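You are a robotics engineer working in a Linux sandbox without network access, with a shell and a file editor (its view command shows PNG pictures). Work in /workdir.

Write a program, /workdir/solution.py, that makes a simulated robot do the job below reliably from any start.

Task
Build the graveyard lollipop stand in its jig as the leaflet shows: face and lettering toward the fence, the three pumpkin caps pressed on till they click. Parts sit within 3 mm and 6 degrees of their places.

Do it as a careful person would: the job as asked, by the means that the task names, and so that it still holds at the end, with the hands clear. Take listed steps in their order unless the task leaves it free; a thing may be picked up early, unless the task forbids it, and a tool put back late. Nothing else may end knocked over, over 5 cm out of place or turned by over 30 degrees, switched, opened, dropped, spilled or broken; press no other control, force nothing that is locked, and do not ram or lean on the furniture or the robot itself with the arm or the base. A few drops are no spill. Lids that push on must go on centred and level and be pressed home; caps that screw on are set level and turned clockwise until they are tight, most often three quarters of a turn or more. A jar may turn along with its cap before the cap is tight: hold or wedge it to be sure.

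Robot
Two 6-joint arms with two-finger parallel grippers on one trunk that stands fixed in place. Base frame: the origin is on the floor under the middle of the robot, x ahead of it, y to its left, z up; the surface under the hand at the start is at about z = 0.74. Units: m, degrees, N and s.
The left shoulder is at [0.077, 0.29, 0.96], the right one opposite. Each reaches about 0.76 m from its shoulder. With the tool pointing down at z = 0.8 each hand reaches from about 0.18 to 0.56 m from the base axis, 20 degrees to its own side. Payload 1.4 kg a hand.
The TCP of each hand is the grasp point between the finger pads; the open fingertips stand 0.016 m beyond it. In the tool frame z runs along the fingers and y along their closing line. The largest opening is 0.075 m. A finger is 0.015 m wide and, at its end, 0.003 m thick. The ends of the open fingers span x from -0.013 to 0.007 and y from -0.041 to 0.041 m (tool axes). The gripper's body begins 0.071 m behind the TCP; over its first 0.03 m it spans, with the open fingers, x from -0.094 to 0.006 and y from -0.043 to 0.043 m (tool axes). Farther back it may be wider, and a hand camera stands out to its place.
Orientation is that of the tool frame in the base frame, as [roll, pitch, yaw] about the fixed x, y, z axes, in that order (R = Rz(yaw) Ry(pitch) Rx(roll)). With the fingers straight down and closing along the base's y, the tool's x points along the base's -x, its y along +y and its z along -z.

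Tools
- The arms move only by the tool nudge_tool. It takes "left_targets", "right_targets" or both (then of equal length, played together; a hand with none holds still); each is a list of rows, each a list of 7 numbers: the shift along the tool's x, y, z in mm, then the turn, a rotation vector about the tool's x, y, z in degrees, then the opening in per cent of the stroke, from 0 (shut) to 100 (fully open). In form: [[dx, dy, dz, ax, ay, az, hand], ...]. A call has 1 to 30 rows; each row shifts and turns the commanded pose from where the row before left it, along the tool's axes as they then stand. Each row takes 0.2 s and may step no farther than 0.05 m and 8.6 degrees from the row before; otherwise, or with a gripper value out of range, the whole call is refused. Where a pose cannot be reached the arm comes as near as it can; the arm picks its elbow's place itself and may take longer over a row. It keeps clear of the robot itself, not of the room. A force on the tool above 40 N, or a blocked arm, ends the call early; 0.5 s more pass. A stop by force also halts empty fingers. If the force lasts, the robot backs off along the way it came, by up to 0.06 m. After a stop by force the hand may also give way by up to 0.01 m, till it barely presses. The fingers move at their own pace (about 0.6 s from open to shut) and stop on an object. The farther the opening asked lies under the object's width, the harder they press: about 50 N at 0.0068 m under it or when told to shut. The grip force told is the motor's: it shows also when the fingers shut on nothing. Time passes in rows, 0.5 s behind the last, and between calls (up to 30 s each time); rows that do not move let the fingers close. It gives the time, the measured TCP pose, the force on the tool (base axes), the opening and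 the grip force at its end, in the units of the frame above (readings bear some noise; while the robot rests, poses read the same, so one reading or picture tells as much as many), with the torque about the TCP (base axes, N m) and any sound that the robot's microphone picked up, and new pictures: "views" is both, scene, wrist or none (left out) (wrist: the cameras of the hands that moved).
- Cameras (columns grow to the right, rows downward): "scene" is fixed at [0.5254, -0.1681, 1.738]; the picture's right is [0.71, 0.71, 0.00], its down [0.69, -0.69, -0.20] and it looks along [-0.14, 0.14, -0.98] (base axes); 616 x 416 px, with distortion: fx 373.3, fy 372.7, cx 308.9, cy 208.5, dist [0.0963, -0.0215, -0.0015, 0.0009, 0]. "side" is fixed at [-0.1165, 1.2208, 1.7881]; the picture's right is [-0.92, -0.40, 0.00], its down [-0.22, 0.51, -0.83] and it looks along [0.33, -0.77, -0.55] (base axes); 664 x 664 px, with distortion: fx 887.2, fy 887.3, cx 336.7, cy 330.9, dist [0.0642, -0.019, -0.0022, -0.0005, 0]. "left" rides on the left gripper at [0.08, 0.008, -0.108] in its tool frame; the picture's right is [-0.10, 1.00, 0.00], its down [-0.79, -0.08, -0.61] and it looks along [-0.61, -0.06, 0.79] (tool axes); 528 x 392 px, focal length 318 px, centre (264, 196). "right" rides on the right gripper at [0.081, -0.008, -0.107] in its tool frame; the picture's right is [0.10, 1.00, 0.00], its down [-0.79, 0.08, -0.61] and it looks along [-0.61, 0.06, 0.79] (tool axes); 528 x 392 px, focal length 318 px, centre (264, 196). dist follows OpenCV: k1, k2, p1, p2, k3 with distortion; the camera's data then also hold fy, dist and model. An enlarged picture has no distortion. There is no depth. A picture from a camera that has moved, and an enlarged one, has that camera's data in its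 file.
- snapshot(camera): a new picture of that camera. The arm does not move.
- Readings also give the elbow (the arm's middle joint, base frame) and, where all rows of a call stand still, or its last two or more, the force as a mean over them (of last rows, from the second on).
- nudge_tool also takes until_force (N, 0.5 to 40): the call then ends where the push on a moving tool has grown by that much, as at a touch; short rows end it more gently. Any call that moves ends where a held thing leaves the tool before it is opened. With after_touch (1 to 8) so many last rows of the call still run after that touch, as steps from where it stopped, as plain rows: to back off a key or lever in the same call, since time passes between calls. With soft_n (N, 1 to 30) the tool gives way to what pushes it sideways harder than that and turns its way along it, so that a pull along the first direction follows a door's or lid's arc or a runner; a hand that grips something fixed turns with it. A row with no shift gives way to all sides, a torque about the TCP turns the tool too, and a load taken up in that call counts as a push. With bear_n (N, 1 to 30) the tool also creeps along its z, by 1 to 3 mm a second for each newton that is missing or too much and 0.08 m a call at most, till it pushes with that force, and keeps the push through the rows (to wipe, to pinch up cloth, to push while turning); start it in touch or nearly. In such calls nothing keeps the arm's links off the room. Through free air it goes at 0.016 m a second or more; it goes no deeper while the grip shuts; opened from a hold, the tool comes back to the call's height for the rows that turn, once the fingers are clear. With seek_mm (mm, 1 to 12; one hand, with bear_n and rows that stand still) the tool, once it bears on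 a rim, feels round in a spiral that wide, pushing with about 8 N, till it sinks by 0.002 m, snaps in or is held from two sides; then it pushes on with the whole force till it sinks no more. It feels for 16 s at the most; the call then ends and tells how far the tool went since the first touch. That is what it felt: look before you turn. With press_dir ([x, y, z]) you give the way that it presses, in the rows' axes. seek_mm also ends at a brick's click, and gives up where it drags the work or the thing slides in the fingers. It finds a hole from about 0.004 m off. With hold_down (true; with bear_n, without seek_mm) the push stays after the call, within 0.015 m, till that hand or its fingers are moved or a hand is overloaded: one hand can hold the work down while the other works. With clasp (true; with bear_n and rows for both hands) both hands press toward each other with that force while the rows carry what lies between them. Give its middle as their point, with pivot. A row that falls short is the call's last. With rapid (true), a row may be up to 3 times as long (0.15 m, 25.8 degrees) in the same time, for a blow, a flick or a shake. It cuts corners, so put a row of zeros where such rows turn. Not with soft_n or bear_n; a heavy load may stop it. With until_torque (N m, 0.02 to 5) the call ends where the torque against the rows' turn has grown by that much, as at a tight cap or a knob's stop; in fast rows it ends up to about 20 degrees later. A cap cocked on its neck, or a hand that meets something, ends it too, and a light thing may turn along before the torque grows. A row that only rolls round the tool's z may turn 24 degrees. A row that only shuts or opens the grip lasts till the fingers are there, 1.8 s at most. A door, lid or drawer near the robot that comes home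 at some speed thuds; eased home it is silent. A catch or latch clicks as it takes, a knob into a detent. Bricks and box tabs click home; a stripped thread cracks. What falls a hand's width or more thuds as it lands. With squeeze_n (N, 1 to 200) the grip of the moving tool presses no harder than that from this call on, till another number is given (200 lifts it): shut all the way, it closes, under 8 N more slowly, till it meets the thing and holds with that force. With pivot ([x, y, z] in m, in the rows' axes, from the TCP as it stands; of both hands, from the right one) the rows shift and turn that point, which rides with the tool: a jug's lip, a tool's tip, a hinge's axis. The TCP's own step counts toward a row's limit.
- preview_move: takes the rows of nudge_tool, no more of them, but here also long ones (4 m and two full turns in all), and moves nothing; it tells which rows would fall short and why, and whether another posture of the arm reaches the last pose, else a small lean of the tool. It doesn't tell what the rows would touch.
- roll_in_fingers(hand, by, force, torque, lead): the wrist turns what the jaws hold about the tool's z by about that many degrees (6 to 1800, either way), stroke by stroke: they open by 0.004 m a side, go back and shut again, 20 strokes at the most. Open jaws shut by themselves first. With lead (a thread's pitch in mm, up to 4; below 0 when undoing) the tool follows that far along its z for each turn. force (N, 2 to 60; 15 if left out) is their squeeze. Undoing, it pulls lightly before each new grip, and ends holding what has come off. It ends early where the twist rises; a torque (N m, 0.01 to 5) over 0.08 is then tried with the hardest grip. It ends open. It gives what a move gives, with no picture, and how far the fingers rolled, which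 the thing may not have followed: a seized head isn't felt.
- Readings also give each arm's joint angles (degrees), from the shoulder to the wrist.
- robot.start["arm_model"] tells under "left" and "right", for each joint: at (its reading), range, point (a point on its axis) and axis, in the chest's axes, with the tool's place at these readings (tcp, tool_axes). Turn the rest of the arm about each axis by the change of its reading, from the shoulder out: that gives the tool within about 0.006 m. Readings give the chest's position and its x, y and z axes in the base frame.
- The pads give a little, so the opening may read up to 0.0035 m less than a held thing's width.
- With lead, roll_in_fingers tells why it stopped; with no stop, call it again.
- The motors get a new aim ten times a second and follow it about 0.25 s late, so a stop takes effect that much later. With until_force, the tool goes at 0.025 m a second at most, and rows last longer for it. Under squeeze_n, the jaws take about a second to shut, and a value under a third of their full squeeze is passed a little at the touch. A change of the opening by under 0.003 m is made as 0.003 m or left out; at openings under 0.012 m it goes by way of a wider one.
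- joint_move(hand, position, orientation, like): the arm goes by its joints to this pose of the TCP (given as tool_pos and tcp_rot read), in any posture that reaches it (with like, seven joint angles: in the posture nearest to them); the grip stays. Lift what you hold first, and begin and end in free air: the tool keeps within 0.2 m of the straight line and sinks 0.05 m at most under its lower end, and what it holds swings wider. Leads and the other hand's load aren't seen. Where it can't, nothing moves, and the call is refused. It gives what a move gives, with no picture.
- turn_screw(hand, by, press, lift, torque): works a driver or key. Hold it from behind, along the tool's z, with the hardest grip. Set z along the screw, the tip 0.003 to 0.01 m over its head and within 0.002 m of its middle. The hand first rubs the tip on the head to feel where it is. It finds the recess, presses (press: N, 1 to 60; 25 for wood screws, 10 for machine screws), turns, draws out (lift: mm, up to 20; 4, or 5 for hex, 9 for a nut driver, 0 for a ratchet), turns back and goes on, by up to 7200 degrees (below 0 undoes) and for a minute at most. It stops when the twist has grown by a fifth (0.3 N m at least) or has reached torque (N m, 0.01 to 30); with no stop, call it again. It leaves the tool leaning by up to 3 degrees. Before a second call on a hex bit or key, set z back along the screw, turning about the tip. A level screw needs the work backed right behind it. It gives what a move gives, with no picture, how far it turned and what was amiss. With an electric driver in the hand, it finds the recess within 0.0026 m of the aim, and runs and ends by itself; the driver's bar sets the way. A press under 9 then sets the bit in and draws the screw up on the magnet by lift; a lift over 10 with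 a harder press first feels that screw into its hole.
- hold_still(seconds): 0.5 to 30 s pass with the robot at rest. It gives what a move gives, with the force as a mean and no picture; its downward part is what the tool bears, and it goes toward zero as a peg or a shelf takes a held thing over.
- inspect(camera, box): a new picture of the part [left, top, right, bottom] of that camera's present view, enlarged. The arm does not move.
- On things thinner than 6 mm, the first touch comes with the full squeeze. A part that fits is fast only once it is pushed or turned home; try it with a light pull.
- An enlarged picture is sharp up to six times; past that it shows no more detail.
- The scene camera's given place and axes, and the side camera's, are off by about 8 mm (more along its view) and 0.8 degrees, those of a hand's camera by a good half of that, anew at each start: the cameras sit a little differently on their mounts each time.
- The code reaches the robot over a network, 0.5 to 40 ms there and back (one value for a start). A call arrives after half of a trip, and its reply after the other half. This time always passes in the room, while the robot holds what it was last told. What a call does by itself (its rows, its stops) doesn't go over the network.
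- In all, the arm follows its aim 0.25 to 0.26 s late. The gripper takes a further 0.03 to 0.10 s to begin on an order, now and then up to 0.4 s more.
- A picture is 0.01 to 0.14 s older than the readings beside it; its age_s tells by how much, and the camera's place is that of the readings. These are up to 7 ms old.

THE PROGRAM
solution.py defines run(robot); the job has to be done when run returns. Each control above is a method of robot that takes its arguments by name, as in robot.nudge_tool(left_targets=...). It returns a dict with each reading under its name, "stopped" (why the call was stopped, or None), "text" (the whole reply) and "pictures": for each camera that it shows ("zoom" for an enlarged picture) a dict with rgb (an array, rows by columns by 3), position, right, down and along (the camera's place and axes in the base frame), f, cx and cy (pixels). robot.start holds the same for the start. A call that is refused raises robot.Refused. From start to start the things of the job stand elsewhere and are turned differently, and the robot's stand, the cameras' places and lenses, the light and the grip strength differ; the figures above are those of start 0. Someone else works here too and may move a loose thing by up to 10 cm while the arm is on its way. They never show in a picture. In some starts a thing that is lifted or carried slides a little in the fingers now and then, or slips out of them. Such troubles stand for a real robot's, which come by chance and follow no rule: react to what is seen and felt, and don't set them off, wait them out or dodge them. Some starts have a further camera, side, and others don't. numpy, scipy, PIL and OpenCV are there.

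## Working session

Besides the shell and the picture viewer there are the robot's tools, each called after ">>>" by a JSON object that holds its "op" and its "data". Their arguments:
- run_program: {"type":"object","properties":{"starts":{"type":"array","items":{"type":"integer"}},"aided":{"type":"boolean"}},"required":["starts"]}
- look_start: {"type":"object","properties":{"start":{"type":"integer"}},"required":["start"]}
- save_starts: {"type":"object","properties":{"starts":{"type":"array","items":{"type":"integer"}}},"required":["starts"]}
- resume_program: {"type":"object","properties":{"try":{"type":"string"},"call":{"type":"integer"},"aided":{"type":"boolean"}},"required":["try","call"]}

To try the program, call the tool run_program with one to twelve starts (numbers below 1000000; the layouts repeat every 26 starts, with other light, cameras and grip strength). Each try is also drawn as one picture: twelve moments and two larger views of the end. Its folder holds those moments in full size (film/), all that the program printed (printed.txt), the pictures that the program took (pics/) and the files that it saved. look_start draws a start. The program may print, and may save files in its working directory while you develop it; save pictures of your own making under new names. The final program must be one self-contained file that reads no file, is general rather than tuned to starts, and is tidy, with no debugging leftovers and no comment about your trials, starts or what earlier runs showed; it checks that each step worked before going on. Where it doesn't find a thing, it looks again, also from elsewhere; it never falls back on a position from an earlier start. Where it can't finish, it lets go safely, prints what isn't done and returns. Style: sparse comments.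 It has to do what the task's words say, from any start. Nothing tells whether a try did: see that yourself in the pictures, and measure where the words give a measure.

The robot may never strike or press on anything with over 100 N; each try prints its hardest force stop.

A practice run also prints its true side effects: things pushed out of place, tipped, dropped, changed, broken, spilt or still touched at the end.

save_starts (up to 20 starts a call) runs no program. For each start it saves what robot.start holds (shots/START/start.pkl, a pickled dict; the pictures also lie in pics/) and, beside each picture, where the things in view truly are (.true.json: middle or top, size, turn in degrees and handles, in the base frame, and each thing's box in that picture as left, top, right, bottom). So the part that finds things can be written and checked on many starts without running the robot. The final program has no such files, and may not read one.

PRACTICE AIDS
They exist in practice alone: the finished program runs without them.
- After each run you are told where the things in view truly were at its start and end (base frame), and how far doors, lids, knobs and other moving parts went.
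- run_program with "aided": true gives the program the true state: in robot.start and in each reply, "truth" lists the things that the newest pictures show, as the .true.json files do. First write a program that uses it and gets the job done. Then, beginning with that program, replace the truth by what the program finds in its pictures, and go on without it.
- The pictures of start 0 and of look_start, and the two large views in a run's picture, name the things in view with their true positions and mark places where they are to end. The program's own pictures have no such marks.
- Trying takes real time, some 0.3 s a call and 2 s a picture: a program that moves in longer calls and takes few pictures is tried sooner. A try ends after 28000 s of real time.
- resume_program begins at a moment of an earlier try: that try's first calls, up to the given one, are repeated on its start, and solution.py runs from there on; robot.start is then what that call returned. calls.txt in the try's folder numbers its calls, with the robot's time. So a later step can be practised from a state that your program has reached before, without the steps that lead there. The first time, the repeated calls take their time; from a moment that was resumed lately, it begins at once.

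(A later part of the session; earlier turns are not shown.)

```bash
cd /workdir && cat src/50_rig.py
```

```text
# ------------------------------------------------------------------- robot

# Unknowns of an arm: joint zeros, sag under load, shift and turn of its camera and of its mount.
ARM_SPREAD = np.r_[1.2, 1.2, 1.2, 1.5, 1.5, 3.0, 0, 0.04, 0.12, 0.2, 0, 0,
                   [4 * MM] * 3, [0.45 * DEG] * 3, [2.5 * MM] * 3, 0.5 * DEG, 0.5 * DEG, 0]
BASE_SPREAD = np.array([0.02, 0.02, 1.5])
PLAY = 0.07
LEVER = np.array([0.5, 0.5, 0.4, 0.25, 0.2, 0.1]) * DEG
FRICTION = np.array([0.2, 0.5, -0.7, 0.7, 0.5, 0.5])
STIFFNESS = np.array([80.0, 80, 80, 10, 10, 10]) * DEG
PARKED = np.array([-5.0, -25, 110, 80, 90, 0])


def true_joints(read, errors):
    return read + errors[..., :6] + errors[..., 6:12] * gravity(read)


def true_stand(hand, errors):
    at = frame(None, mount(hand))
    return at @ motion(errors[..., 18:]) @ inv(at)


def camera_pose(picture):
    axes = np.array([picture['right'], picture['down'], picture['along']]).T
    return frame(Rotation.from_matrix(axes).as_matrix(), picture['position'])


class Arm:
    def __init__(self, hand):
        self.hand = hand
        self.errors, self.stand = np.zeros(len(ARM_SPREAD)), np.eye(4)
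        self.balance = np.ones(3)
        self.opening = WIDE
        self.held = self.grip = self.span = self.aim = None

    def note(self, reply):
        def value(name):
            return np.array(reply[f'{self.hand}_{name}'], float)

        self.reading = frame(Rotation.from_euler('xyz', value('tcp_rot'), degrees=True).as_matrix(), value('tool_pos'))
        self.read = inverse(self.hand, self.reading)
        if not self.read[2] > STRAIGHT + 4:
            self.read = np.delete(value('joint angles'), 2)
        self.width, self.force = float(value('grip_width')), value('ft_force')
        if self.held:
            self.held.pose = self.pose @ self.grip

    def forward(self, q):
        return forward(self.hand, q, self.stand)

    def inverse(self, pose):
        return inverse(self.hand, inv(self.stand) @ pose)

    @property
    def q(self):
        return true_joints(self.read, self.errors)

    @property
    def pose(self):
        return self.forward(self.q)

    @property
    def commanded(self):
        q = true_joints(inverse(self.hand, self.aim), self.errors)
        return q if np.isfinite(q).all() else self.q

    @property
    def lens(self):
        return LENS[self.hand] @ motion(self.errors[12:18])

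    def as_read(self, q):
        read = 2 * q - true_joints(q, self.errors)
        return read + q - true_joints(read, self.errors)

    def strain(self, q):
        """Cost of postures: it grows toward the joints' limits and is infinite past them."""
        read = self.as_read(q)
        room = np.minimum(read - Q_LOW, Q_HIGH - read)
        room[..., 2] = np.minimum(room[..., 2], (read[..., 2] - STRAIGHT - 7) / 2.5)
        room = np.nan_to_num(room, nan=-1)
        return np.where(room.min(-1) > 0, np.exp(-np.abs(room) / 4).sum(-1), np.inf)

    def lean(self, force, point):
        """How far the joints have to be sent beyond their place to push with the force at the point."""
        wrench = np.r_[force, np.cross(point - self.pose[:3, 3], force)]
        return wrench @ jacobian(self.hand, self.q) / STIFFNESS

    def spheres(self, q=None, opening=None):
        """Centres and radii of the spheres round the arm and what it holds."""
        q = self.q if q is None else q
        X, radii = arm_at(self, q, self.width if opening is None else opening), RADII
        if self.held:
            skin = SKINS[self.held.kind]
            X = np.concatenate([X, apply(self.forward(q) @ self.grip, skin)], -2)
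            radii = np.r_[radii, np.full(len(skin), MM)]
        return X, radii

    def blockers(self):
        half = shift(y=self.width / 2)
        return [(FINGER, self.pose @ half), (FINGER, self.pose @ np.diag([1, -1, 1, 1]) @ half), (PALM, self.pose)]


SKINS = {kind: shape.skin() for kind, shape in SHAPES.items()}


class Rig:
    """Both arms, their calibration against the base, and the things round them."""

    def __init__(self, robot):
        self.robot = robot
        self.arms = [Arm(hand) for hand in SIDE]
        self.clicked = False
        self.note(robot.start)
        for arm in self.arms:
            arm.aim = arm.reading
        self.things = [fixture(np.eye(4), (-130, 160), (-445, 445), (790, 854)),
                       zone(np.eye(4), (-130, 10), (-50, 50), (850, 1800))]
        self.base = None
        self.sightings = []
        self.z = np.zeros(3 + 2 * len(ARM_SPREAD))
        self.root = np.eye(len(self.z))

    def note(self, reply):
        for arm in self.arms:
            arm.note(reply)
        self.clicked |= any(sound in str(reply.get('heard')) for sound in ('snap', 'click'))
        return reply

    def other(self, arm):
        return self.arms[arm is self.arms[0]]

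    def loose(self, *but):
        """The things that no hand holds."""
        return [thing for thing in self.things if thing not in (*but, *(arm.held for arm in self.arms))]

    # Calibration

    def unknowns(self, z, arm):
        n = len(ARM_SPREAD)
        x, y, turn = np.moveaxis(z[..., :3] * BASE_SPREAD, -1, 0)
        first = 3 + n * self.arms.index(arm)
        return shift(x, y) @ self.first_base @ rz(turn), z[..., first:first + n] * ARM_SPREAD

    def camera_on_base(self, z, arm, read):
        base, errors = self.unknowns(z, arm)
        tool = forward(arm.hand, true_joints(read, errors), true_stand(arm.hand, errors))
        return inv(base) @ tool @ LENS[arm.hand] @ motion(errors[..., 12:18])

    def sensitivity(self, arm, read):
        """Change of the camera's pose, in its own axes, with the unknowns and with the joints' play."""
        back = inv(self.camera_on_base(self.z, arm, read))
        by_z = twist(back @ self.camera_on_base(self.z + 0.01 * np.eye(len(self.z)), arm, read)).T / 0.01
        return by_z, twist(back @ self.camera_on_base(self.z, arm, read + PLAY * np.eye(6))).T

    def eye(self, arm):
        by_z, by_play = self.sensitivity(arm, arm.read)
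        A = np.c_[1.5 * by_z @ self.root, 1.5 * by_play, np.diag([0.5 * MM] * 3 + [0.1 * DEG] * 3)]
        pose = arm.pose @ arm.lens
        guess = Guess(pose, about=pose)
        guess.root = np.linalg.cholesky(A @ A.T)
        return Eye(guess, arm.balance)

    def learn(self, arm, eye):
        """Refits the unknowns with one more sighting of the base."""
        A = np.c_[adjoint(inv(eye.pose)) @ eye.guess.gain(), self.sensitivity(arm, arm.read)[1]]
        whiten = np.linalg.inv(np.linalg.cholesky(A @ A.T + np.diag([0.2 * MM] * 3 + [0.03 * DEG] * 3) ** 2))
        self.sightings.append((arm, arm.read, inv(eye.pose) @ self.base.pose, whiten))
        self.adjust()

    def adjust(self):
        for _ in range(3):
            H, g = np.eye(len(self.z)), -self.z
            for seer, read, back, whiten in self.sightings:
                off = whiten @ twist(back @ self.camera_on_base(self.z, seer, read))
                J = whiten @ self.sensitivity(seer, read)[0]
                weight = 1 / np.sqrt(1 + (off @ off / 20) ** 2)
                H, g = H + weight * J.T @ J, g - weight * J.T @ off
            self.z = self.z + np.linalg.solve(H, g)
        self.root = np.linalg.cholesky(np.linalg.inv(H))
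        for arm in self.arms:
            self.base.pose, arm.errors = self.unknowns(self.z, arm)
            arm.stand = true_stand(arm.hand, arm.errors)

    # Pictures

    def blockers(self, *but):
        return ([(thing.shape, thing.pose) for thing in self.things if thing not in but and thing.kind != 'zone']
                + [blocker for arm in self.arms for blocker in arm.blockers()])

    def wait(self):
        self.note(self.robot.hold_still(seconds=0.5))

    def look(self, arm):
        self.wait()
        return View(self.robot.snapshot(camera=arm.hand)['pictures'][arm.hand], self.eye(arm))

    def enlarge(self, camera, view, X, most=4.0):
        """An enlarged picture of the part of a view that shows the points X, or None."""
        uv = view.project(X)
        uv = uv[view.shows(uv, 0)]
        if not len(uv):
            return None
        size = view.size * max(((uv.max(0) - uv.min(0) + 16) / view.size).max(), 1 / most)
        if size[0] > 0.8 * view.size[0]:
            return None
        corner = np.clip((uv.max(0) + uv.min(0) - size) / 2, 0, view.size - size)
        box = [int(v) for v in (*corner, *(corner + size))]
        return View(self.robot.inspect(camera=camera, box=box)['pictures']['zoom'], view.eye)

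    # Motion

    def clearance(self, arm, q, opening=None, things=None, apart=0.012):
        X, radii = arm.spheres(q, opening)
        return np.minimum(gap_to_room(X, radii, self.loose() if things is None else things),
                          gap_to_spheres(X, radii, *self.other(arm).spheres()) - apart)

    def send(self, arm, aims, **options):
        """Plays commanded poses."""
        rows = twist(inv(np.concatenate([arm.aim[None], aims[:-1]])) @ aims) / np.repeat([MM, DEG], 3)
        rows = np.c_[rows, np.full(len(rows), 100 * arm.opening / WIDE)]
        for i in range(0, len(rows), 30):
            reply = self.note(self.robot.nudge_tool(**{arm.hand + '_targets': rows[i:i + 30].tolist()}, **options))
            if reply['stopped']:
                arm.aim = arm.reading
                raise Trouble(f"the {arm.hand} arm was stopped: {reply['stopped']}")
        arm.aim = aims[-1]

    def follow(self, arm, path, tremble=0.0, fade=1.8):
        """Follows joint angles. A tremble, which dies away at the end, keeps the joints' friction from biasing them."""
        tail = np.r_[np.arange(fade, 0.1, -0.2), 0, 0]
        sway = np.r_[np.full(len(path), tremble), tail] * (-1) ** np.arange(len(path) + len(tail))
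        path = np.vstack([path] + [path[-1]] * len(tail)) + sway[:, None] * FRICTION
        self.send(arm, forward(arm.hand, arm.as_read(path)))

    def straight(self, arm, pose, step):
        """Joint angles along the straight way from the commanded pose."""
        start = arm.forward(arm.commanded)
        way = twist(inv(start) @ pose)
        count = int(max(norm(way[:3]) / step, norm(way[3:]) / DEG / 4)) + 1
        path = arm.inverse(between(start, pose, count))
        if np.isnan(path).any():
            raise Trouble('out of reach')
        return path

    def line(self, arm, pose, step=0.008, tremble=1.0, fade=1.2):
        self.follow(arm, self.straight(arm, pose, step), tremble, fade)

    def miss(self, arm, pose):
        off = twist(inv(arm.pose) @ pose)
        return norm(off[:3]) + 0.05 * norm(off[3:])

    def settle(self, arm, pose, within=1.0 * MM, tries=3, fade=1.8):
        """Moves to a pose in free air, making up for where the arm comes to rest."""
        for _ in range(tries):
            if self.miss(arm, pose) < within:
                break
            self.line(arm, pose, fade=fade)
            arm.aim = arm.reading

    def set_opening(self, arm, opening, **options):
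        opening = float(np.clip(opening, 0, WIDE))
        if opening != arm.opening:
            arm.opening = opening
            self.send(arm, np.array([arm.aim] * 3), **options)

    def route(self, arm, goal):
        """Joint waypoints of a free way to the goal, or None."""
        ends = np.array([arm.q, goal])
        opening = arm.width if arm.held else max(arm.width, arm.opening)
        tools = arm.forward(ends)
        offsets = [shift(z=h) @ tools for h in (0.03, 0.07, 0.13)] + [tools @ shift(z=-d) for d in (0.04, 0.09)]
        nodes = np.vstack([arm.inverse(M) for M in offsets]
                          + [ends - (0, a, b, 0, 0, 0) for a, b in ((8, 0), (18, 0), (25, -15), (40, -25))])
        blend = RNG.uniform(0, 1, (30, 1))
        high = blend * ends[0] + (1 - blend) * ends[1] + RNG.normal((0, -25, 10, 0, 0, 0), (15, 15, 15, 15, 15, 30), (30, 6))
        nodes = np.vstack([nodes, high, PARKED])
        nodes = nodes[np.isfinite(arm.strain(nodes))]
        nodes = np.vstack([ends, nodes[self.clearance(arm, nodes, opening) > 0.004]])
        at_ends = self.clearance(arm, ends, opening)
        length = norm((nodes[:, None] - nodes) * LEVER, axis=2) + 0.03
        free = set()
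        for _ in range(150):
            before = dijkstra(length, indices=0, return_predecessors=True)[1]
            if before[1] < 0:
                return None
            way = [1]
            while way[0]:
                way.insert(0, before[way[0]])
            for i, j in zip(way, way[1:]):
                if (i, j) not in free:
                    q = np.linspace(nodes[i], nodes[j], int(length[i, j] / 0.008))
                    need = (at_ends + 0.15 * norm((q[:, None] - ends) * LEVER, axis=2)).min(1)
                    if (self.clearance(arm, q, opening) < np.minimum(need, 0.015) - 1.5 * MM).any():
                        length[i, j] = length[j, i] = np.inf
                        break
                    free.add((i, j))
            else:
                return nodes[way]
        return None

    def move(self, arm, goal):
        """Takes the arm to joint angles by a free way, parking the other arm if it is in the way."""
        other = self.other(arm)
        crowded = gap_to_spheres(*arm.spheres(goal[None]), *other.spheres())[0] < 0.012
        way = None if crowded else self.route(arm, goal)
        if way is None and norm((other.q - PARKED) * LEVER) > 0.02:
            self.travel(other, self.route(other, PARKED))
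            way = self.route(arm, goal)
        self.travel(arm, way)

    def travel(self, arm, way):
        if way is None:
            raise Trouble('no free way for the arm')
        path = []
        for a, b in zip(way, way[1:]):
            tools = arm.forward(np.linspace(a, b, 21))
            steps = twist(inv(tools[:-1]) @ tools[1:])
            count = int(20 * max(norm(steps[:, :3], axis=1).max() / 0.03, norm(steps[:, 3:], axis=1).max() / DEG / 7)) + 2
            share = np.linspace(0, 1, count + 1)[1:, None]
            path += [a + (b - a) * share, b[None]]
        self.follow(arm, np.vstack(path))
        arm.aim = arm.reading
        if self.miss(arm, arm.forward(way[-1])) > 0.025:
            raise Trouble('the arm fell short')

    def park(self, arm):
        if norm((arm.q - PARKED) * LEVER) > 0.02:
            self.move(arm, PARKED)

    def vantages(self, arm, point, distances, count=600, tilts=(-15, 60), lift=0.25):
        """Random postures from which the hand's camera has the point in view, clear of the fingers."""
        toward = point - mount(arm.hand)
        yaw = np.arctan2(toward[1], toward[0]) / DEG + RNG.uniform(-90, 90, count)
        tools = tool_pose(yaw, RNG.uniform(*tilts, count), RNG.uniform(-110, 110, count) * RNG.uniform(0, 1, count) ** 0.5)
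        spot = unit(np.array([0, -lift, 1])) * RNG.uniform(*distances, (count, 1))
        tools[:, :3, 3] = point - (tools @ arm.lens @ frame(None, spot))[:, :3, 3]
        q = arm.inverse(tools)
        return q[arm.strain(q) < 0.6]
```

```bash
cd /workdir && cat src/55_calibrate.py src/60_bench.py src/70_plan.py
```

```text
# ------------------------------------------------------------- calibration

def straightened(picture):
    K = np.array([[picture['f'], 0, picture['cx'] - 0.5], [0, picture.get('fy', picture['f']), picture['cy'] - 0.5], [0, 0, 1]])
    square = K.copy()
    square[1, 1] = picture['f']
    return dict(picture, rgb=cv2.undistort(picture['rgb'], K, np.array(picture.get('dist', np.zeros(5))), None, square))


def greenish(rgb):
    logs = np.log(cv2.GaussianBlur(rgb, (0, 0), 1.0) + 8.0)
    return (logs[..., 1] - logs[..., 0] > 0.03) & (logs[..., 1] - logs[..., 2] > 0.2)


def find_base(picture):
    """The base's pose in a scene picture and that camera's colour balance, or None."""
    pose = camera_pose(picture)
    count, labels, stats, _ = cv2.connectedComponentsWithStats(greenish(picture['rgb']).astype(np.uint8))
    best = None
    for k in 1 + np.argsort(-stats[1:, cv2.CC_STAT_AREA])[:6]:
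        balance = BASE_RGB / np.median(picture['rgb'][labels == k], 0)
        view = View(picture, Eye(Guess(pose), balance))
        X = view.ground(np.argwhere(labels == k)[:, ::-1] + 0.5, BASE_Z)
        middle, sides, turn = cv2.minAreaRect(X[:, :2].astype(np.float32))
        if not (0.09 < min(sides) < 0.2 and 0.15 < max(sides) < 0.32):
            continue
        turn = (turn + 90 * (sides[0] > sides[1]) + 90) % 180 - 90
        fit = Fit(SHAPES['base'], Guess(shift(*middle, BASE_Z) @ rz(turn), (15, 15, 10), (0.5, 0.5, 4)), [view])
        if fit.support > (best[0] if best else 0.55):
            best = fit.support, shift(*fit.pose[:2, 3], BASE_Z) @ rz(heading(fit.pose)), balance
    return best and best[1:]


def next_vantage(rig, arm, first):
    """The view of the base that tells most about the unknowns."""
    q = rig.vantages(arm, rig.base.pose[:3, 3], (0.3, 0.38) if first else (0.2, 0.34), 3000, (-20, 50), 0.1)
    local = apply(inv(arm.forward(q) @ arm.lens), apply(rig.base.pose, SKINS['base']))
    framed = (np.abs(local[..., :2] / local[..., 2:]) < (0.75, 0.55)).all(-1).mean(1)
    q = q[framed > (0.9 if first else 0.75)][:300]
    q = q[rig.clearance(arm, q) > 0.015][:40]
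    noise = np.array([1 * MM] * 3 + [0.2 * DEG] * 3)[:, None]
    gains = []
    for each in q:
        A = rig.sensitivity(arm, arm.as_read(each))[0] @ rig.root / noise
        gains.append(np.linalg.slogdet(np.eye(6) + A @ A.T)[1] - 1.0 * norm((each - arm.q) * LEVER))
    if not gains:
        raise Trouble('no view of the base')
    return q[np.argmax(gains)]


def calibrate(rig, arm, wanted=12):
    seen = 0
    for _ in range(2 * wanted):
        rig.move(arm, next_vantage(rig, arm, seen < 2))
        view = rig.look(arm)
        green = greenish(view.raw)
        if seen < 3 and green.mean() > 0.05:
            arm.balance = BASE_RGB / np.median(view.raw[green], 0)
        root = view.eye.guess.root
        view.eye.guess.root = np.linalg.cholesky(root @ root.T + np.diag([4 * MM] * 3 + [1 * DEG] * 3) ** 2)
        view = View(view.picture, Eye(view.eye.guess, arm.balance))
        if sight(view.eye, rig.base.shape, rig.base.pose, [view], arm.blockers(), 0.7):
            rig.learn(arm, view.eye)
            seen += 1
            if seen == wanted:
                return
    raise Trouble(f'the {arm.hand} camera does not make out the base')


# ------------------------------------------------------------------- bench

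RACK_Z = 0.760
STICK_DEPTH = 18
RACK_PLACES = {'round': (0, -40), 'pointed': (0, 40), 'cross': (69, -40), 'ghost': (69, 40), 'pegged': (139, 0), 'forked': (206, 0)}
LEAFLET = Shape([('white', block((0, 3), (-210, 210), (0, 304)))])


class Step:
    """A part's place on the base, how far above it the way in begins, and the steps whose parts it goes onto."""

    def __init__(self, kind, place, z, rise, on=(), turn=0):
        self.kind, self.rise, self.on = kind, rise * MM, on
        self.at = shift(place[0] * MM, place[1] * MM, z * MM) @ rz(turn)
        self.part = None

    def goal(self, base):
        if len(self.on) == 1:
            return self.on[0].part.pose @ inv(self.on[0].at) @ self.at
        if self.on:
            tops = apply(inv(base), [apply(step.part.pose, (0, 0, step.part.shape.high[2])) for step in self.on])
            along = tops[-1] - tops[0]
            return base @ shift(*tops.mean(0)[:2], self.at[2, 3]) @ rz(-np.arctan2(along[0], along[1]) / DEG)
        return base @ self.at


def leaflet_steps():
    pegged = Step('pegged', SLOTS['pegged'], 0, 15)
    posts = [Step('post', place, 0, 14) for place in POST_HOLES]
    return ([pegged, Step('forked', SLOTS['pegged'], 0, 128, [pegged], 90)]
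            + [Step(kind, place, -STICK_DEPTH, STICK_DEPTH) for kind, place in STICK_HOLES.items()]
            + [Step(kind, SLOTS[kind], 0, 15) for kind in ('ghost', 'round', 'pointed', 'cross')]
            + posts + [Step('rail', POST_HOLES[1], 22, 20, posts)]
            + [Step('cap', place, 31, 11, [post]) for place, post in zip(POST_HOLES, posts)])


def surroundings(base):
    """The jig, the wall and the neighbouring bench space."""
    return [zone(base, (-84, 84), (-144, 144), (-30, -10)), zone(base, (-500, 500), (-520, -420), (-30, 900)),
            zone(base, (-160, 400), (372, 800), (-30, 50)), zone(base, (150, 500), (395, 800), (-30, 320))]


# ------------------------------------------------------------------- grips

APPROACH = 0.045
PICK_PLAY, RELEASE_PLAY = 0.014, 0.008
HANDS_APART = 0.003
ROUND = np.arange(0, 360, 15)


def flat(edges, faces):
    """Pinches across a flat part's edges (z, width, cost) and on its faces (y, z, cost)."""
    return ([((0, 0, z), rz(90), width, cost) for z, width, cost in edges]
            + [((0, side * y, z), rz(0), 9, cost) for y, z, cost in faces for side in {1, 1 - 2 * bool(y)}])


# Per kind: pinches (middle, frame whose x is the closing line, width, cost) and the turns that leave it the same.
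PINCHES = {
    'pegged': (flat([(120, 58, 0.8), (121, 22, 0.6)], [(24, 108, 0.6), (33, 72, 0.6), (0, 35, 0)]), (0, 180)),
    'forked': (flat([(120, 58, 0.8), (120, 18, 0.6)], [(24, 108, 0.3), (33, 72, 0.3), (0, 125, 0.3), (9, 25, 0.3)]), (0, 180)),
    'ghost': (flat([(68, 36, 0.3)], [(0, 75, 0.1), (11, 15, 0.1)]), (0,)),
    'round': (flat([(24, 44, 0), (33, 44, 0.2)], [(0, 48, 0.1), (12, 25, 0.1)]), (0,)),
    'pointed': (flat([(25, 44, 0), (35, 44, 0.2)], [(0, 52, 0.1), (12, 25, 0.1)]), (0,)),
    'cross': (flat([(64, 16, 0.3), (49, 44, 0.1), (26, 16, 0)], [(0, 62, 0.1), (14, 49, 0.1)]), (0,)),
    'post': ([((0, 0, 12), rz(0), 15, 0), ((0, 0, 17), rz(0), 15, 0.1), ((0, 0, 33), rz(0), 8, 0.5), ((0, 0, -8), rz(0), 9.6, 0.7)], ROUND),
    'rail': ([((0, y, 4.5), rz(0), 20, abs(y) / 80) for y in (-75, -50, -25, 0, 25, 50, 75)], (0, 180)),
    'cap': ([((0, 0, 9), rz(0), 24, 0), ((0, 0, 12), rz(0), 24, 0.2)], ROUND),
}
for colour in STICK_HOLES:
    PINCHES[colour] = ([((0, 0, 90), ry(lean), 26, 0.3 + lean / 100) for lean in (0, 25)]
                       + [((0, 0, z), rz(0), 4, 0.9 - z / 100) for z in (15, 30, 45, 57)], ROUND)


class Grips:
    """Ways to hold a kind of part: tool poses in its frame, with widths and costs."""

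    def __init__(self, kind, poses, widths, costs=0.0):
        self.poses, self.widths, self.costs, self.turns = poses, widths, costs, rz(PINCHES[kind][1])

    def tools(self, pose):
        """Tool poses by grip and turn."""
        return pose @ self.turns @ self.poses[:, None]


@functools.lru_cache(None)
def grips_for(kind):
    pinches, turns = PINCHES[kind]
    shape = SHAPES[kind]
    flip, about, depth = grid((0, 180) if len(turns) < 3 else (0,), np.arange(0, 360, 10), (2.0, 7.0, 11.0))
    poses = np.concatenate([frame(None, np.array(middle) * MM) @ axes @ rx(about) @ rz(flip - 90) @ shift(z=-depth * MM)
                            for middle, axes, _, _ in pinches])
    widths = np.repeat([pinch[2] * MM for pinch in pinches], len(depth))
    costs = np.concatenate([pinch[3] + 0.008 * (depth - 2) ** 2 for pinch in pinches])
    part = [Thing(kind, np.eye(4))]
    good = gap_to_things(hand_at(poses, widths), HAND[:, 3], part) > -0.8 * MM
    for back in (0, 0.012, 0.025, APPROACH):
        good &= gap_to_things(hand_at(poses @ shift(z=-back), widths + RELEASE_PLAY), HAND[:, 3], part) > 2.5 * MM
    return Grips(kind, poses[good], widths[good], costs[good])


def crowding(gap, least):
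    return np.where(gap > least, 2.0 * np.exp(-np.abs(gap - least) / (4 * MM)), np.inf)


def reach_costs(arm, grips, pose, things, rise, play, least=2.5 * MM):
    """Cost of each grip and turn on a part at the pose, with the way in along the fingers and the way up."""
    tools = grips.tools(pose)
    size = tools.shape[:2]
    tools, widths = tools.reshape(-1, 4, 4), np.repeat(grips.widths, size[1])
    alive = np.arange(len(tools))
    strain, gap = np.zeros(len(tools)), np.full(len(tools), FAR)
    stations = [(0, 0, play), (0, APPROACH, play), (0, 0.015, play), (0, 0.03, play)]
    stations += [(h, 0, 0) for h in np.linspace(rise, 0, int(rise / 0.02) + 1, endpoint=False)]
    postures = []
    for up, back, _ in stations:
        q = np.full((len(tools), 6), np.nan)
        q[alive] = arm.inverse(shift(z=up) @ tools[alive] @ shift(z=-back))
        strain[alive] = np.maximum(strain[alive], arm.strain(q[alive]))
        alive = alive[np.isfinite(strain[alive])]
        postures.append(q)
    for q, (_, _, extra) in zip(postures, stations):
        X = arm_at(arm, q[alive], np.minimum(widths[alive] + extra, WIDE))
        gap[alive] = np.minimum(gap[alive], gap_to_room(X, RADII, things))
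        alive = alive[gap[alive] > least]
    return (strain + crowding(gap, least)).reshape(size)


def held_costs(arm, pose, things, rise):
    """Cost, by turn, of putting the held part at the pose."""
    grips = Grips(arm.held.kind, inv(arm.grip)[None], np.array([arm.span]))
    return reach_costs(arm, grips, pose, things, rise, RELEASE_PLAY, 0.0)[0]


def hands_gap(first, first_width, second, second_width):
    """Gap between the hands as the second takes over from the first; tool poses in the part's frame."""
    back = shift(z=-np.array([0, 0.012, 0.025, APPROACH]))
    r = HAND[:, 3]
    return min(gap_to_spheres(hand_at(second @ back, min(second_width + PICK_PLAY, WIDE)), r, hand_at(first, first_width), r).min(),
               gap_to_spheres(hand_at(first @ back, first_width + RELEASE_PLAY), r, hand_at(second, second_width), r).min())


class Planner:
    """Chooses how a part gets from where it is to its place: by one hand, or passed between them."""

    PASSING = 2.0

    def __init__(self, rig, part, target, rise):
        self.rig, self.part, self.target, self.rise = rig, part, target, rise
        self.grips = grips_for(part.kind)
        self.things = rig.loose(part)
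        self.placing = {arm: self.place_costs(arm, self.grips).min(1) + 2 * self.grips.costs for arm in rig.arms}
        self.easy = {arm: self.easy_poses(arm) for arm in rig.arms}

    def place_costs(self, arm, grips):
        return reach_costs(arm, grips, self.target, self.things, self.rise, RELEASE_PLAY)

    def direct(self, arm):
        """Cost of placing the part as it is held, and the part's best turn for it."""
        costs = held_costs(arm, self.target, self.things, self.rise)
        return costs.min(), self.grips.turns[costs.argmin()]

    def easy_poses(self, arm, count=6000):
        """Easy tool poses between the arms."""
        tools = tool_pose(SIDE[arm.hand] * RNG.uniform(-20, 130, count), RNG.uniform(-10, 110, count), RNG.uniform(-180, 180, count))
        tools[:, :3, 3] = RNG.uniform((0.28, -0.12, 0.88), (0.5, 0.12, 1.02), (count, 3))
        return tools[arm.strain(arm.inverse(tools)) < 0.3]

    def meeting(self, giver, grip, width, new_grip, new_width):
        """Cost of passing the part from one grip to another, and the giver's tool pose for it."""
        gap = hands_gap(grip, width, new_grip, new_width)
        if gap < HANDS_APART:
            return np.inf, None
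        taker = self.rig.other(giver)
        gives = self.easy[giver]
        takes = gives @ inv(grip) @ new_grip
        cost = taker.strain(taker.inverse(takes)) + 3 * (gives[:, 2, 3] - 0.88)
        for k in np.argsort(cost)[:8]:
            if cost[k] > 1.5:
                break
            back = shift(z=-np.array([0, APPROACH]))
            qg, qt = giver.inverse(gives[k] @ back), taker.inverse(takes[k] @ back)
            strain = giver.strain(qg).max() + taker.strain(qt).max()
            if strain < 1.5:
                G, T = arm_at(giver, qg, width), arm_at(taker, qt, WIDE)
                skin = apply(gives[k] @ inv(grip), SKINS[self.part.kind])[None]
                limbs = slice(len(HAND), None)
                room = min(gap_to_room(np.vstack([G, T]), RADII, self.things).min(),
                           gap_to_room(skin, np.zeros(skin.shape[1]), self.things)[0],
                           gap_to_spheres(G[:, limbs], RADII[limbs], T[0], RADII).min(),
                           gap_to_spheres(T[:, limbs], RADII[limbs], G[0], RADII).min())
                if room > 0.02:
                    return self.PASSING + strain + 1.5 * np.exp(-(gap - HANDS_APART) / (6 * MM)), gives[k]
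        return np.inf, None

    def passes(self, giver, grip, width, costs, bound, most=3, patience=150):
        """The best ways to pass the part into a grip of the other hand: (cost, grip, width, giver's pose)."""
        poses = self.grips.tools(np.eye(4))
        facing = poses[..., :3, 2] @ grip[:3, 2]
        spacing = norm(poses[..., :3, 3] - grip[:3, 3], axis=-1)
        guess = costs[:, None] + 0.7 * (facing + 0.4) ** 2 + np.exp(-spacing / 0.03) + RNG.uniform(0, 0.5, facing.shape)
        found = []
        for flat_index in np.argsort(guess, axis=None)[:patience]:
            k, turn = np.unravel_index(flat_index, guess.shape)
            if not costs[k] + self.PASSING < bound:
                continue
            cost, pose = self.meeting(giver, grip, width, poses[k, turn], self.grips.widths[k])
            if np.isfinite(cost):
                found.append((cost + costs[k], poses[k, turn], self.grips.widths[k], pose))
                if len(found) == most:
                    break
        return sorted(found, key=lambda way: way[0])

    def onward(self, arm, grip, width, bound=np.inf, twice=True):
        """The cheapest pass on the way to the place for a hand with this grip, or None."""
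        other = self.rig.other(arm)
        ways = self.passes(arm, grip, width, self.placing[other], bound)
        bound = min([bound] + [way[0] for way in ways])
        rest = self.placing[arm].min() + self.PASSING
        if twice and rest + self.PASSING < bound:
            for cost, between_grip, between_width, pose in self.passes(arm, grip, width, self.grips.costs, bound - rest, 6, 300):
                then = self.passes(other, between_grip, between_width, self.placing[arm], bound - cost, 2, 80)
                if then:
                    ways.append((cost + then[0][0], between_grip, between_width, pose))
        return min(ways, key=lambda way: way[0], default=None)

    def pick(self, lift, spurned=()):
        """The best first grip: (cost, arm, tool pose in the part's frame, width), or None."""
        grips, best = self.grips, (np.inf,)
        starts = []
        for arm in self.rig.arms:
            costs = reach_costs(arm, grips, self.part.pose, self.things, lift, PICK_PLAY) + grips.costs[:, None]
            poses = grips.tools(np.eye(4))
            for failed_arm, failed in spurned:
                costs += 2.0 * (failed_arm is arm) * (angle(poses[..., :3, 2], failed[:3, 2]) < 15)
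            turn, cost = costs.argmin(1), costs.min(1)
            k = (cost + self.placing[arm]).argmin()
            if cost[k] + self.placing[arm][k] < best[0]:
                best = cost[k] + self.placing[arm][k], arm, poses[k, turn[k]], grips.widths[k]
            starts += [(cost[k], arm, poses[k, turn[k]], grips.widths[k]) for k in np.flatnonzero(np.isfinite(cost))]
        starts.sort(key=lambda start: start[0])
        for twice in (False, True):
            tried = []
            for cost, arm, grip, width in starts:
                like = sum(a is arm and norm(twist(inv(g) @ grip) * (20, 20, 20, 1, 1, 1)) < 0.45 for a, g in tried)
                if like or len(tried) > (3 if twice else 10) or cost + self.PASSING > best[0]:
                    continue
                tried.append((arm, grip))
                way = self.onward(arm, grip, width, best[0] - cost, twice)
                if way and cost + way[0] < best[0]:
                    best = cost + way[0], arm, grip, width
        return best if np.isfinite(best[0]) else None
```

```bash
cd /workdir && cat src/80_job.py src/90_run.py && cat dev/aid.py dev/trace.py dev/e9.py dev/harness.py dev/show.sh build.sh
```

```text
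# ---------------------------------------------------------------- handling

SQUEEZE = 40
LIFT = 0.022
HOVER = 0.004


def box_points(low, high):
    return np.array(list(itertools.product(*zip(low, high))))


class Hands:
    """Looking at parts, and taking, passing and inserting them."""

    def __init__(self, rig):
        self.rig = rig

    # Seeing

    def views_of(self, arm, X, most=4.0):
        """The hand camera's picture, and an enlarged one of the points X."""
        view = self.rig.look(arm)
        close = self.rig.enlarge(arm.hand, view, X, most)
        return [view, close] if close else [view]

    def base_views(self, arm, X):
        """Views whose camera pose is corrected by what they show of the base."""
        rig, views = self.rig, self.views_of(arm, X)
        sight(views[0].eye, rig.base.shape, rig.base.pose, views, rig.blockers(rig.base))
        return views

    def surround(self, part, pad=0.012):
        return apply(part.pose, box_points(part.shape.low - pad, part.shape.high + pad))

    def vantage(self, arm, X, distances, unlike=(), but=(), elevation=45, keep_off=()):
        """A posture whose camera sees the points X well, from another side than the directions unlike."""
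        rig, other, middle = self.rig, self.rig.other(arm), X.mean(0)
        q = rig.vantages(arm, middle, distances, 2500, (-25, 75))
        lenses = (arm.forward(q) @ arm.lens)[:, :3, 3]
        rays = unit(lenses - middle)
        cost = (arm.strain(q) + ((angle(rays, UP) - 90 + elevation) / 30) ** 2 + 5 * norm(lenses - middle, axis=1)
                + 0.7 * norm((q - arm.q) * LEVER, axis=1))
        for ray in unlike:
            cost += 3 * (rays @ unit(ray)) ** 4
        order = np.argsort(cost)[:400]
        order = order[rig.clearance(arm, q[order], WIDE, apart=0.015) > 0.015]
        for posture in keep_off:
            order = order[gap_to_spheres(*arm.spheres(q[order], WIDE), *other.spheres(posture)) > 0.02]
        order = order[:120]
        if not len(order):
            raise Trouble('no place to look from')
        spheres = arm_at(other, keep_off[0] if len(keep_off) else other.q, other.width)
        blockers = [(thing.shape, thing.pose) for thing in rig.things if thing not in but]
        for k in order:
            cost[k] += 6 * (shaded(lenses[k], X, spheres, RADII) | hidden(lenses[k], X, blockers)).mean()
        return q[order[cost[order].argmin()]]

    def fit(self, part, guess, views, least=0.5):
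        """Sets the part's pose from the views if they show it."""
        fit = Fit(part.shape, guess, views, self.rig.blockers(part))
        if fit.support < least or fit.points < 25:
            return None
        part.pose = fit.pose
        for arm in self.rig.arms:
            if arm.held is part:
                arm.grip = inv(arm.pose) @ part.pose
        return fit

    def resting(self, part, mm, turn):
        middle = frame(None, apply(part.pose, part.shape.middle))
        return Guess(part.pose, (mm, mm, 2.0), (2, 2, turn), middle)

    def seated(self, part):
        return Guess(part.pose, (1, 1, 1), (2, 3, 1.5), part.pose)

    def find_held(self, arm, views):
        """Measures how the part sits in the fingers, where it may have slid."""
        self.check_hold(arm)
        part, pose, best = arm.held, arm.held.pose, None
        for mm, degrees in ((1.5, 2.5), (5, 8), (10, 20)):
            guess = Guess(pose, (mm, 1.5, mm), (2 + degrees / 5, degrees, 2 + degrees / 5), arm.pose)
            fit = Fit(part.shape, guess, views, self.rig.blockers(part))
            if fit.points >= 25 and fit.support > (best.support + 0.04 if best else 0.45):
                best = fit
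            if best and best.support > 0.75:
                break
        if not best:
            raise Trouble(f'the {part.kind} is not to be made out in the hand')
        part.pose, arm.grip = best.pose, inv(arm.pose) @ best.pose

    def check_hold(self, arm):
        if arm.width < min(0.4 * arm.span, arm.span - 0.0035):
            part, arm.held = arm.held, None
            part.lost = True
            raise Trouble(f'the {part.kind} has slipped out')

    # Taking

    def pick(self, arm, part, grip, width, lift):
        rig = self.rig
        rig.set_opening(arm, WIDE)
        skin = apply(part.pose, SKINS[part.kind][::4])
        standoff = part.pose @ grip @ shift(z=-APPROACH)
        rig.move(arm, self.vantage(arm, skin, (0.2, 0.3), [(standoff @ arm.lens)[:3, 3] - skin.mean(0)], [part]))
        views = self.views_of(arm, self.surround(part))
        self.expect(part, self.resting(part, 6, 4), views)
        views += self.stand_off(arm, part, grip, width)
        self.expect(part, self.resting(part, 2.5, 2), views)
        self.take(arm, part, grip, width)
        rig.line(arm, shift(z=lift) @ arm.pose, 0.005)
        self.check_hold(arm)

    def expect(self, part, guess, views):
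        if not self.fit(part, guess, views):
            part.lost = True
            raise Trouble(f'the {part.kind} is not where it was')

    def stand_off(self, arm, part, grip, width):
        """Brings the hand before its grip and returns its views, which set the frame for closing in."""
        rig = self.rig
        q = arm.inverse(part.pose @ grip @ shift(z=-APPROACH))
        if not np.isfinite(q).all():
            raise Trouble(f'the {part.kind} is out of reach')
        roomy = rig.clearance(arm, q[None], WIDE, apart=0 if rig.other(arm).held else -1)[0] > 0.008
        rig.set_opening(arm, WIDE if roomy else width + PICK_PLAY)
        rig.move(arm, q)
        views = self.views_of(arm, self.surround(part, 0.006))
        views[0].eye.guess = Guess(views[0].eye.pose)
        return views

    def take(self, arm, part, grip, width):
        rig, tool = self.rig, part.pose @ grip
        rig.set_opening(arm, width + PICK_PLAY)
        rig.settle(arm, tool @ shift(z=-APPROACH), 3 * MM, 1)
        rig.settle(arm, tool @ shift(z=-0.02), 1.2 * MM, 2)
        rig.settle(arm, tool, 1.0 * MM, 2, fade=1.2)
        off = twist(inv(tool) @ arm.pose) * (1, 0, 1, 0, 1, 0)
        rig.set_opening(arm, 0, squeeze_n=SQUEEZE)
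        rig.wait()
        if not width - 0.0045 < arm.width < width + 0.003:
            self.let_go(arm, width + PICK_PLAY)
            raise Trouble(f'no proper hold of the {part.kind}')
        giver = rig.other(arm)
        arm.grip, arm.span = inv(grip @ motion(off)), width
        if giver.held is part:
            self.let_go(giver, giver.span + RELEASE_PLAY)
        arm.held, part.pose = part, arm.pose @ arm.grip

    def let_go(self, arm, opening):
        """Takes the load off the fingers, opens them and draws back along them."""
        rig = self.rig
        rig.line(arm, arm.pose)
        tool, arm.held = arm.pose, None
        rig.set_opening(arm, opening + 0.002)
        rig.settle(arm, tool, 1.5 * MM, 1, fade=1.0)
        rig.line(arm, tool @ shift(z=-APPROACH), 0.006)

    def hand_over(self, giver, grip, width, pose):
        rig, taker, part = self.rig, self.rig.other(giver), giver.held
        rig.move(giver, giver.inverse(pose))
        skin = apply(part.pose, SKINS[part.kind][::4])
        own = self.views_of(giver, self.surround(part))
        rig.set_opening(taker, WIDE)
        rig.move(taker, self.vantage(taker, skin, (0.18, 0.26), [own[0].eye.pose[:3, 3] - skin.mean(0)], [part], 35))
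        views = own + self.views_of(taker, self.surround(part))
        before = giver.grip
        self.find_held(giver, views)
        if hands_gap(inv(giver.grip), giver.span, grip, width) < 0 or norm(twist(inv(before) @ giver.grip)[3:]) > 8 * DEG:
            return giver
        self.find_held(giver, views + self.stand_off(taker, part, grip, width))
        self.take(taker, part, grip, width)
        return taker

    # Inserting

    def mouth(self, step, goal):
        """Points round the spot where the part enters."""
        shape = SHAPES[step.kind]
        half = np.array([0.008, 0.112 if step.kind == 'rail' else min(shape.high[1], 0.016)])
        z = step.rise + shape.low[2]
        return apply(goal, box_points((*-half, z + 0.001), (*half, z + 0.02)))

    def stereo(self, step, X):
        """Both hands' views of the points X, tied to the base and to the parts that the step builds on."""
        views = [view for arm in self.rig.arms for view in self.base_views(arm, X)]
        for under in step.on:
            fit = self.fit(under.part, self.seated(under.part), views)
            if fit and len(step.on) == 1:
                for eye, pose in fit.eyes.items():
                    eye.guess = Guess(pose, 0.3, 0.03)
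        return views

    def insert(self, arm, step, turn):
        """Lines the held part up over its place and lowers it; tells whether it went home."""
        rig, watcher, part = self.rig, self.rig.other(arm), arm.held

        def goal():
            return step.goal(rig.base.pose) @ turn

        def tool(height):
            return goal() @ shift(z=height) @ inv(arm.grip)

        if not np.isfinite(arm.inverse(tool(step.rise + 0.016))).all():
            raise Trouble(f'the place of the {part.kind} is out of reach')
        rig.move(arm, arm.inverse(tool(step.rise + 0.016)))
        X = self.mouth(step, goal())
        keep_off = arm.inverse(np.array([tool(step.rise + HOVER), tool(step.rise / 2), tool(0), tool(0) @ shift(z=-APPROACH)]))
        skin = SKINS[part.kind]
        foot = apply(goal() @ shift(z=step.rise + HOVER), skin[skin[:, 2] < part.shape.low[2] + 0.016][::3])
        unlike = (arm.pose @ arm.lens)[:3, 3] - X.mean(0)
        rig.set_opening(watcher, WIDE)
        rig.move(watcher, self.vantage(watcher, np.vstack([X, foot]), (0.18, 0.32), [unlike], [part], 40, keep_off))
        tip = np.array([0, 0, part.shape.low[2]])
        for radius in (1.5, 2.5, 3.5, 4.5):
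            for look in range(5):
                before = arm.grip
                self.find_held(arm, self.stereo(step, X))
                slid = norm(twist(before @ inv(arm.grip))[:3]) > 0.002
                if slid and np.isinf(held_costs(arm, goal(), rig.loose(), step.rise + HOVER)[0]):
                    return False
                off = apply(inv(goal()) @ part.pose, tip) - tip
                self.trace('hover', off, part.pose, goal())
                if norm(off[:2]) < 1.4 * MM and off[2] < step.rise + 2 * HOVER:
                    break
                rig.settle(arm, tool(step.rise + HOVER), 0.4 * MM)
            if self.lower(arm, step, goal(), radius * MM):
                return True
            rig.line(arm, tool(step.rise + HOVER), 0.004)
            rig.settle(arm, tool(step.rise + HOVER))
        raise Trouble(f'the {part.kind} does not go in')

    def trace(self, *what):
        pass

    def lower(self, arm, step, goal, radius):
        """Lowers the held part along the goal's axis, circling where it catches."""
        rig, part = self.rig, arm.held

        def height():
            return (inv(goal) @ part.pose)[2, 3]

        def tool(level):
            return goal @ shift(z=level) @ inv(arm.grip)

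        catches = 0
        rig.clicked = False
        while catches < 3:
            level = max(height() - 0.009, -0.002)
            rig.line(arm, tool(level), 0.0015, fade=0.4)
            self.trace('lower', level, part.pose, goal)
            if height() < (0.005 if step.kind == 'cap' else 0.001):
                break
            if height() > level + 0.003:
                caught = height()
                self.circle(arm, tool(caught), radius, 3 + 2 * catches)
                self.trace('circle', caught, part.pose, goal)
                catches += 1 if height() < caught - 0.0015 else 2
        if step.kind == 'cap' and height() < step.rise - 0.002:
            return self.press_home(arm)
        if height() > 0.004:
            return False
        self.push(arm, 5)
        self.trace('pushed', 0, part.pose, goal)
        return height() < 0.0025

    def circle(self, arm, tool, radius, force):
        """A spiral out and back about the tool pose, under a light downward push."""
        t = np.linspace(0, 1, 56)
        r, a = radius * np.interp(t, (0, 0.8, 1), (0.2, 1, 0)), t * 14 * np.pi
        path = arm.inverse(shift(r * np.cos(a), r * np.sin(a)) @ tool)
        if np.isnan(path).any():
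            raise Trouble('out of reach')
        lean = arm.lean(-force * UP, apply(arm.held.pose, (0, 0, arm.held.shape.low[2])))
        self.rig.follow(arm, path + lean * np.interp(t, (0, 0.9, 1), (1, 1, 0.3))[:, None], 1.0, 0.4)

    def push(self, arm, force, point=None):
        """Pushes straight down and eases off again."""
        q = arm.q
        lean = arm.lean(-force * UP, arm.held.pose[:3, 3] if point is None else point)
        rows = int(force / 3) + 2
        self.rig.follow(arm, q + lean * np.linspace(0, 1, rows + 1)[1:, None], 0.7, 0.4)
        self.trace('push', force, arm.pose, arm.pose)
        self.rig.follow(arm, np.linspace(arm.commanded, q, rows // 2 + 2)[1:], 0.7, 0.8)

    def press_home(self, arm):
        for force in (10, 18, 25, 31):
            if not self.rig.clicked:
                self.push(arm, force)
        return self.rig.clicked


# --------------------------------------------------------------------- job

class Job(Hands):
    def __init__(self, rig):
        super().__init__(rig)
        self.steps = leaflet_steps()

    def spare(self, kind):
        used = [step.part for step in self.steps]
        return [thing for thing in self.rig.things if thing.kind == kind and thing not in used]

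    def planner(self, step, part):
        return Planner(self.rig, part, step.goal(self.rig.base.pose), step.rise + 2 * HOVER)

    def fetch(self, step):
        """Picks the step's part, or the handiest of its kind."""
        plans = [(self.planner(step, part).pick(LIFT), part) for part in ([step.part] if step.part else self.spare(step.kind))]
        plans = [(*plan, part) for plan, part in plans if plan]
        if not plans:
            raise Trouble(f'no way to take a {step.kind}')
        _, arm, grip, width, step.part = min(plans, key=lambda plan: plan[0])
        self.pick(arm, step.part, grip, width, LIFT)
        return arm

    def place(self, arm, step):
        """Puts the held part in, passing it between the hands as far as needed."""
        for _ in range(8):
            planner = self.planner(step, step.part)
            cost, turn = planner.direct(arm)
            way = planner.onward(arm, inv(arm.grip), arm.span, cost)
            if way:
                arm = self.hand_over(arm, *way[1:])
            elif not np.isfinite(cost):
                break
            elif self.insert(arm, step, turn):
                self.let_go(arm, arm.span + RELEASE_PLAY)
                return
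        raise Trouble(f'no way to place the {step.kind}')

    def offset(self, step):
        """How far the part's middle is from its place, and by how many degrees it is turned."""
        part, place = step.part, self.rig.base.pose @ step.at
        turned = norm(twist(inv(place @ rz(PINCHES[step.kind][1])) @ part.pose)[:, 3:], axis=1).min() / DEG
        if len(PINCHES[step.kind][1]) > 2:
            turned = angle(part.pose[:3, 2], UP)
        return norm(apply(part.pose, part.shape.middle) - apply(place, part.shape.middle)), turned

    def check(self, step):
        part = step.part
        views = self.stereo(step, self.surround(part, 0.006))
        self.expect(part, self.seated(part), views)
        return self.offset(step)


import pickle as _pk, os as _os, time as _tm
KIND={'pegged tree half':'pegged','forked tree half':'forked','round gravestone':'round','cross gravestone':'cross','pointed gravestone':'pointed','plywood ghost':'ghost','fence post':'post','fence rail':'rail','pumpkin cap':'cap','yellow ball lollipop':'yellow','purple ball lollipop':'purple','red ball lollipop':'red'}
def truepose(t):
    k=KIND[t['name']]; R=rz(t['yaw']+90) if t['tilt']==0 else rz(t['yaw'])@rx(t['tilt'])
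    return k,frame(None,t['centre'])@R@frame(None,-SHAPES[k].middle)
def aided_rig(robot,start,calrun):
    rig=Rig(robot); Y=_pk.load(open('/workdir/dev/layouts.pkl','rb'))[start]
    _,fb,S=_pk.load(open(f'/workdir/runs/{calrun}/cal.pkl','rb')); rig.first_base=shift(z=BASE_Z-fb[2,3])@fb; rig.base=Thing('base',rig.first_base)
    rig.sightings=[(rig.arms[h=='right'],r,b,w) for h,r,b,w in S]; rig.adjust(); rig.adjust(); base=rig.base.pose
    for a,b in zip(rig.arms,([0.873,1.054,1.045],[0.765,0.907,0.836])): a.balance=np.array(b)
    rig.things+=[rig.base]+surroundings(base)
    D=base@inv(shift(*Y["base"][:2,3],BASE_Z))
    parts=[Thing(k,D@M) for k,M in map(truepose,Y['truth'])]; rig.things+=parts; P={p.kind:p for p in parts}
    rig.things.append(fixture(P['pegged'].pose,(-172,104),(-72,72),(-20,0)))
    caps=[p for p in parts if p.kind=='cap']; rig.things.append(fixture(caps[1].pose,(-92,92),(-132,20),(-20,0)))
    for y in (-75,75): rig.things.append(fixture(P['rail'].pose,(-19,19),(y-5,y+5),(-12,0)))
    rig.things.append(Thing('leaflet',base@shift(0.185,0.05,-0.028)@ry(28),LEAFLET))
    return rig,parts
import pickle as _pk, time as _tm
def mmdeg(M): return twist(M)*np.repeat([1000,57.3],3)
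_Fit=Fit; _nfit=[0]; _R=[None]
def overlay(view,shape,pose,blockers):
    im=np.ascontiguousarray((255*(view.raw[:,:,::-1]/255)**0.7).astype(np.uint8))
    o=Outline(shape,pose,view,blockers,200)
    for uv,k in zip(o.uv,o.kind): cv2.circle(im,(int((uv[0]-.5)*16),int((uv[1]-.5)*16)),10,[(255,255,0),(255,0,255),(0,255,255)][k],-1,cv2.LINE_AA,4)
    return cv2.resize(im,(528,392))
class Fit(_Fit):
    def __init__(s,shape,guess,views,blockers=(),start=None):
        _Fit.__init__(s,shape,guess,views,blockers,start); _nfit[0]+=1
        kind=[k for k,v in SHAPES.items() if v is shape]+['?']
        if kind[0]!='base' or s.support<0.7:
            print(f'      fit {_nfit[0]} {kind[0]} sup {s.support:.2f} n {s.points} z {s.z.round(1)} sd {s.guess.spread(s.pose[:3,3])*1000:.2f}')
            if s.support>0.45 and kind[0]!='base':
              with open('edges.pkl','ab') as f:
                for v in views:
                    pose=v.eye.pose@inv(s.eyes[v.eye])@s.pose; o=Outline(shape,pose,v,blockers,300)
                    if len(o) and v.f>600:
                        off,st=o.match(12); L=inv(pose)@v.eye.pose; ray=np.c_[(o.uv+off[:,None]*o.normal-v.centre)/v.f,np.ones(len(o))]@L[:3,:3].T
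                        inn=sample(v.logs,(o.uv+(off-5*np.where(o.kind==MARK,-1,1))[:,None]*o.normal)[None])[0]
                        _pk.dump((kind[0],_nfit[0],o.X,o.kind,o.material,L[:3,3],unit(ray),st,inn,s.guess.spread(s.pose[:3,3])),f)
            I=[overlay(v,shape,v.eye.pose@inv(s.eyes[v.eye])@s.pose,blockers) for v in views[-6:]]
            I+=[I[0]*0]*(len(I)%2)
            cv2.imwrite(f'fit_{_nfit[0]:03d}_{kind[0]}.jpg',np.hstack([np.vstack(I[k:k+2]) for k in range(0,len(I),2)]))
def _trace(self,tag,a,pose,goal):
    arm=next((x for x in self.rig.arms if x.held),self.rig.arms[0])
    print(f'    {tag}',np.round(np.array(a)*(1 if tag=='push' else 1000),1),mmdeg(inv(goal)@pose).round(1) if tag!='push' else (arm.pose[:3,3]*1000).round(1),'F',arm.force,'w',round(arm.width*1000,1),'CLICK' if self.rig.clicked else '')
Hands.trace=_trace
def _wrap(cls,name,show):
    f=getattr(cls,name)
    def g(self,*a,**k):
        print(f'  [{self.rig.robot.n}] {name}',show(self,*a,**k)); return f(self,*a,**k)
    setattr(cls,name,g)
def _desc(pose,g): return f"tilt {angle((pose@g)[:3,2],-UP):.0f} at {(apply(g,[0,0,0.007])*1000).round()}"
_wrap(Hands,'pick',lambda s,arm,part,g,w,l:f'{arm.hand} {part.kind} w{w*1000:.0f} '+_desc(part.pose,g))
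_wrap(Hands,'hand_over',lambda s,arm,g,w,p:f'from {arm.hand} to w{w*1000:.0f} '+_desc(np.eye(4),g)+f' gap {hands_gap(inv(arm.grip),arm.span,g,w)*1000:.1f}')
_wrap(Hands,'insert',lambda s,arm,st,t:f'{arm.hand} '+_desc(st.goal(s.rig.base.pose),inv(arm.grip)))
_wrap(Hands,'let_go',lambda s,arm,o:f'{arm.hand} w {arm.width*1000:.1f} F {arm.force}')
def show_round(job,arm,tag):
    rig=job.rig; o=rig.other(arm); part=arm.held; out=[]; rays=[]
    X=apply(part.pose,SKINS[part.kind][::4]); rig.set_opening(o,WIDE)
    for el in (10,15,25):
        rig.move(o,job.vantage(o,X,(0.17,0.24),rays,[part],el)); v=job.views_of(o,job.surround(part,pad=0.006),5)
        rays.append(v[0].eye.pose[:3,3]-X.mean(0)); out+=[(x.picture,x.eye.pose,x.eye.balance) for x in v[-1:]]
    _pk.dump((part.kind,part.pose,arm.pose,arm.width,out),open(f'show_{tag}.pkl','wb'))
def run(robot):
    rig,parts=aided_rig(robot,0,'012_start0'); job=Job(rig)
    for a in rig.arms: rig.park(a)
    for k in range(16):
        step=job.steps[k]; print('STEP',k,step.kind)
        try:
            arm=job.fetch(step); job.place(arm,step); print('  RESULT',np.array(job.check(step))*(1000,1),mmdeg(inv(rig.base.pose@step.at)@step.part.pose))
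        except Trouble as t:
            print('TROUBLE',t)
            if any(a.held for a in rig.arms): return
import pickle as _pk, time as _tm, traceback as _tb
class Logged:
    def __init__(s,robot):
        s._r=robot; s.start=robot.start; s.Refused=robot.Refused; s.n=0; s.f=open('log.pkl','wb'); s.t0=_tm.time(); s.wait=0; s.put('start',{},robot.start)
    def put(s,name,kw,r):
        r=dict(r)
        if r.get('pictures'): r['pictures']={k:dict(p,rgb=cv2.imencode('.png',p['rgb'],[cv2.IMWRITE_PNG_COMPRESSION,1])[1]) for k,p in r['pictures'].items()}
        _pk.dump((name,kw,r),s.f); s.f.flush()
    def __getattr__(s,name):
        def call(**kw):
            t=_tm.time(); r=getattr(s._r,name)(**kw); s.wait+=_tm.time()-t; s.n+=1; s.put(name,kw,r); s.last=r; return r
        return call
_run=run
def run(robot):
    np.set_printoptions(precision=3,suppress=True,linewidth=200)
    L=Logged(robot)
    try: _run(L)
    except Exception: print(_tb.format_exc())
    print('calls',L.n,'real',round(_tm.time()-L.t0),'in calls',round(L.wait))
#!/bin/bash
# show.sh run [from] [to] [exclude regex]
cut -c1-170 /workdir/runs/$1*/printed.txt | grep -vE "${4:-fit .* base}" | sed 's/  */ /g; s/\[ /[/g; s/ \]/]/g' | sed -n "${2:-1},${3:-200}p"
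#!/bin/bash
# build.sh [dev files...]: concatenates the sources (and dev files) into solution.py
cd /workdir; cat src/[0-9]*.py "$@" > solution.py; python3 -m py_compile solution.py && wc -l solution.py
```

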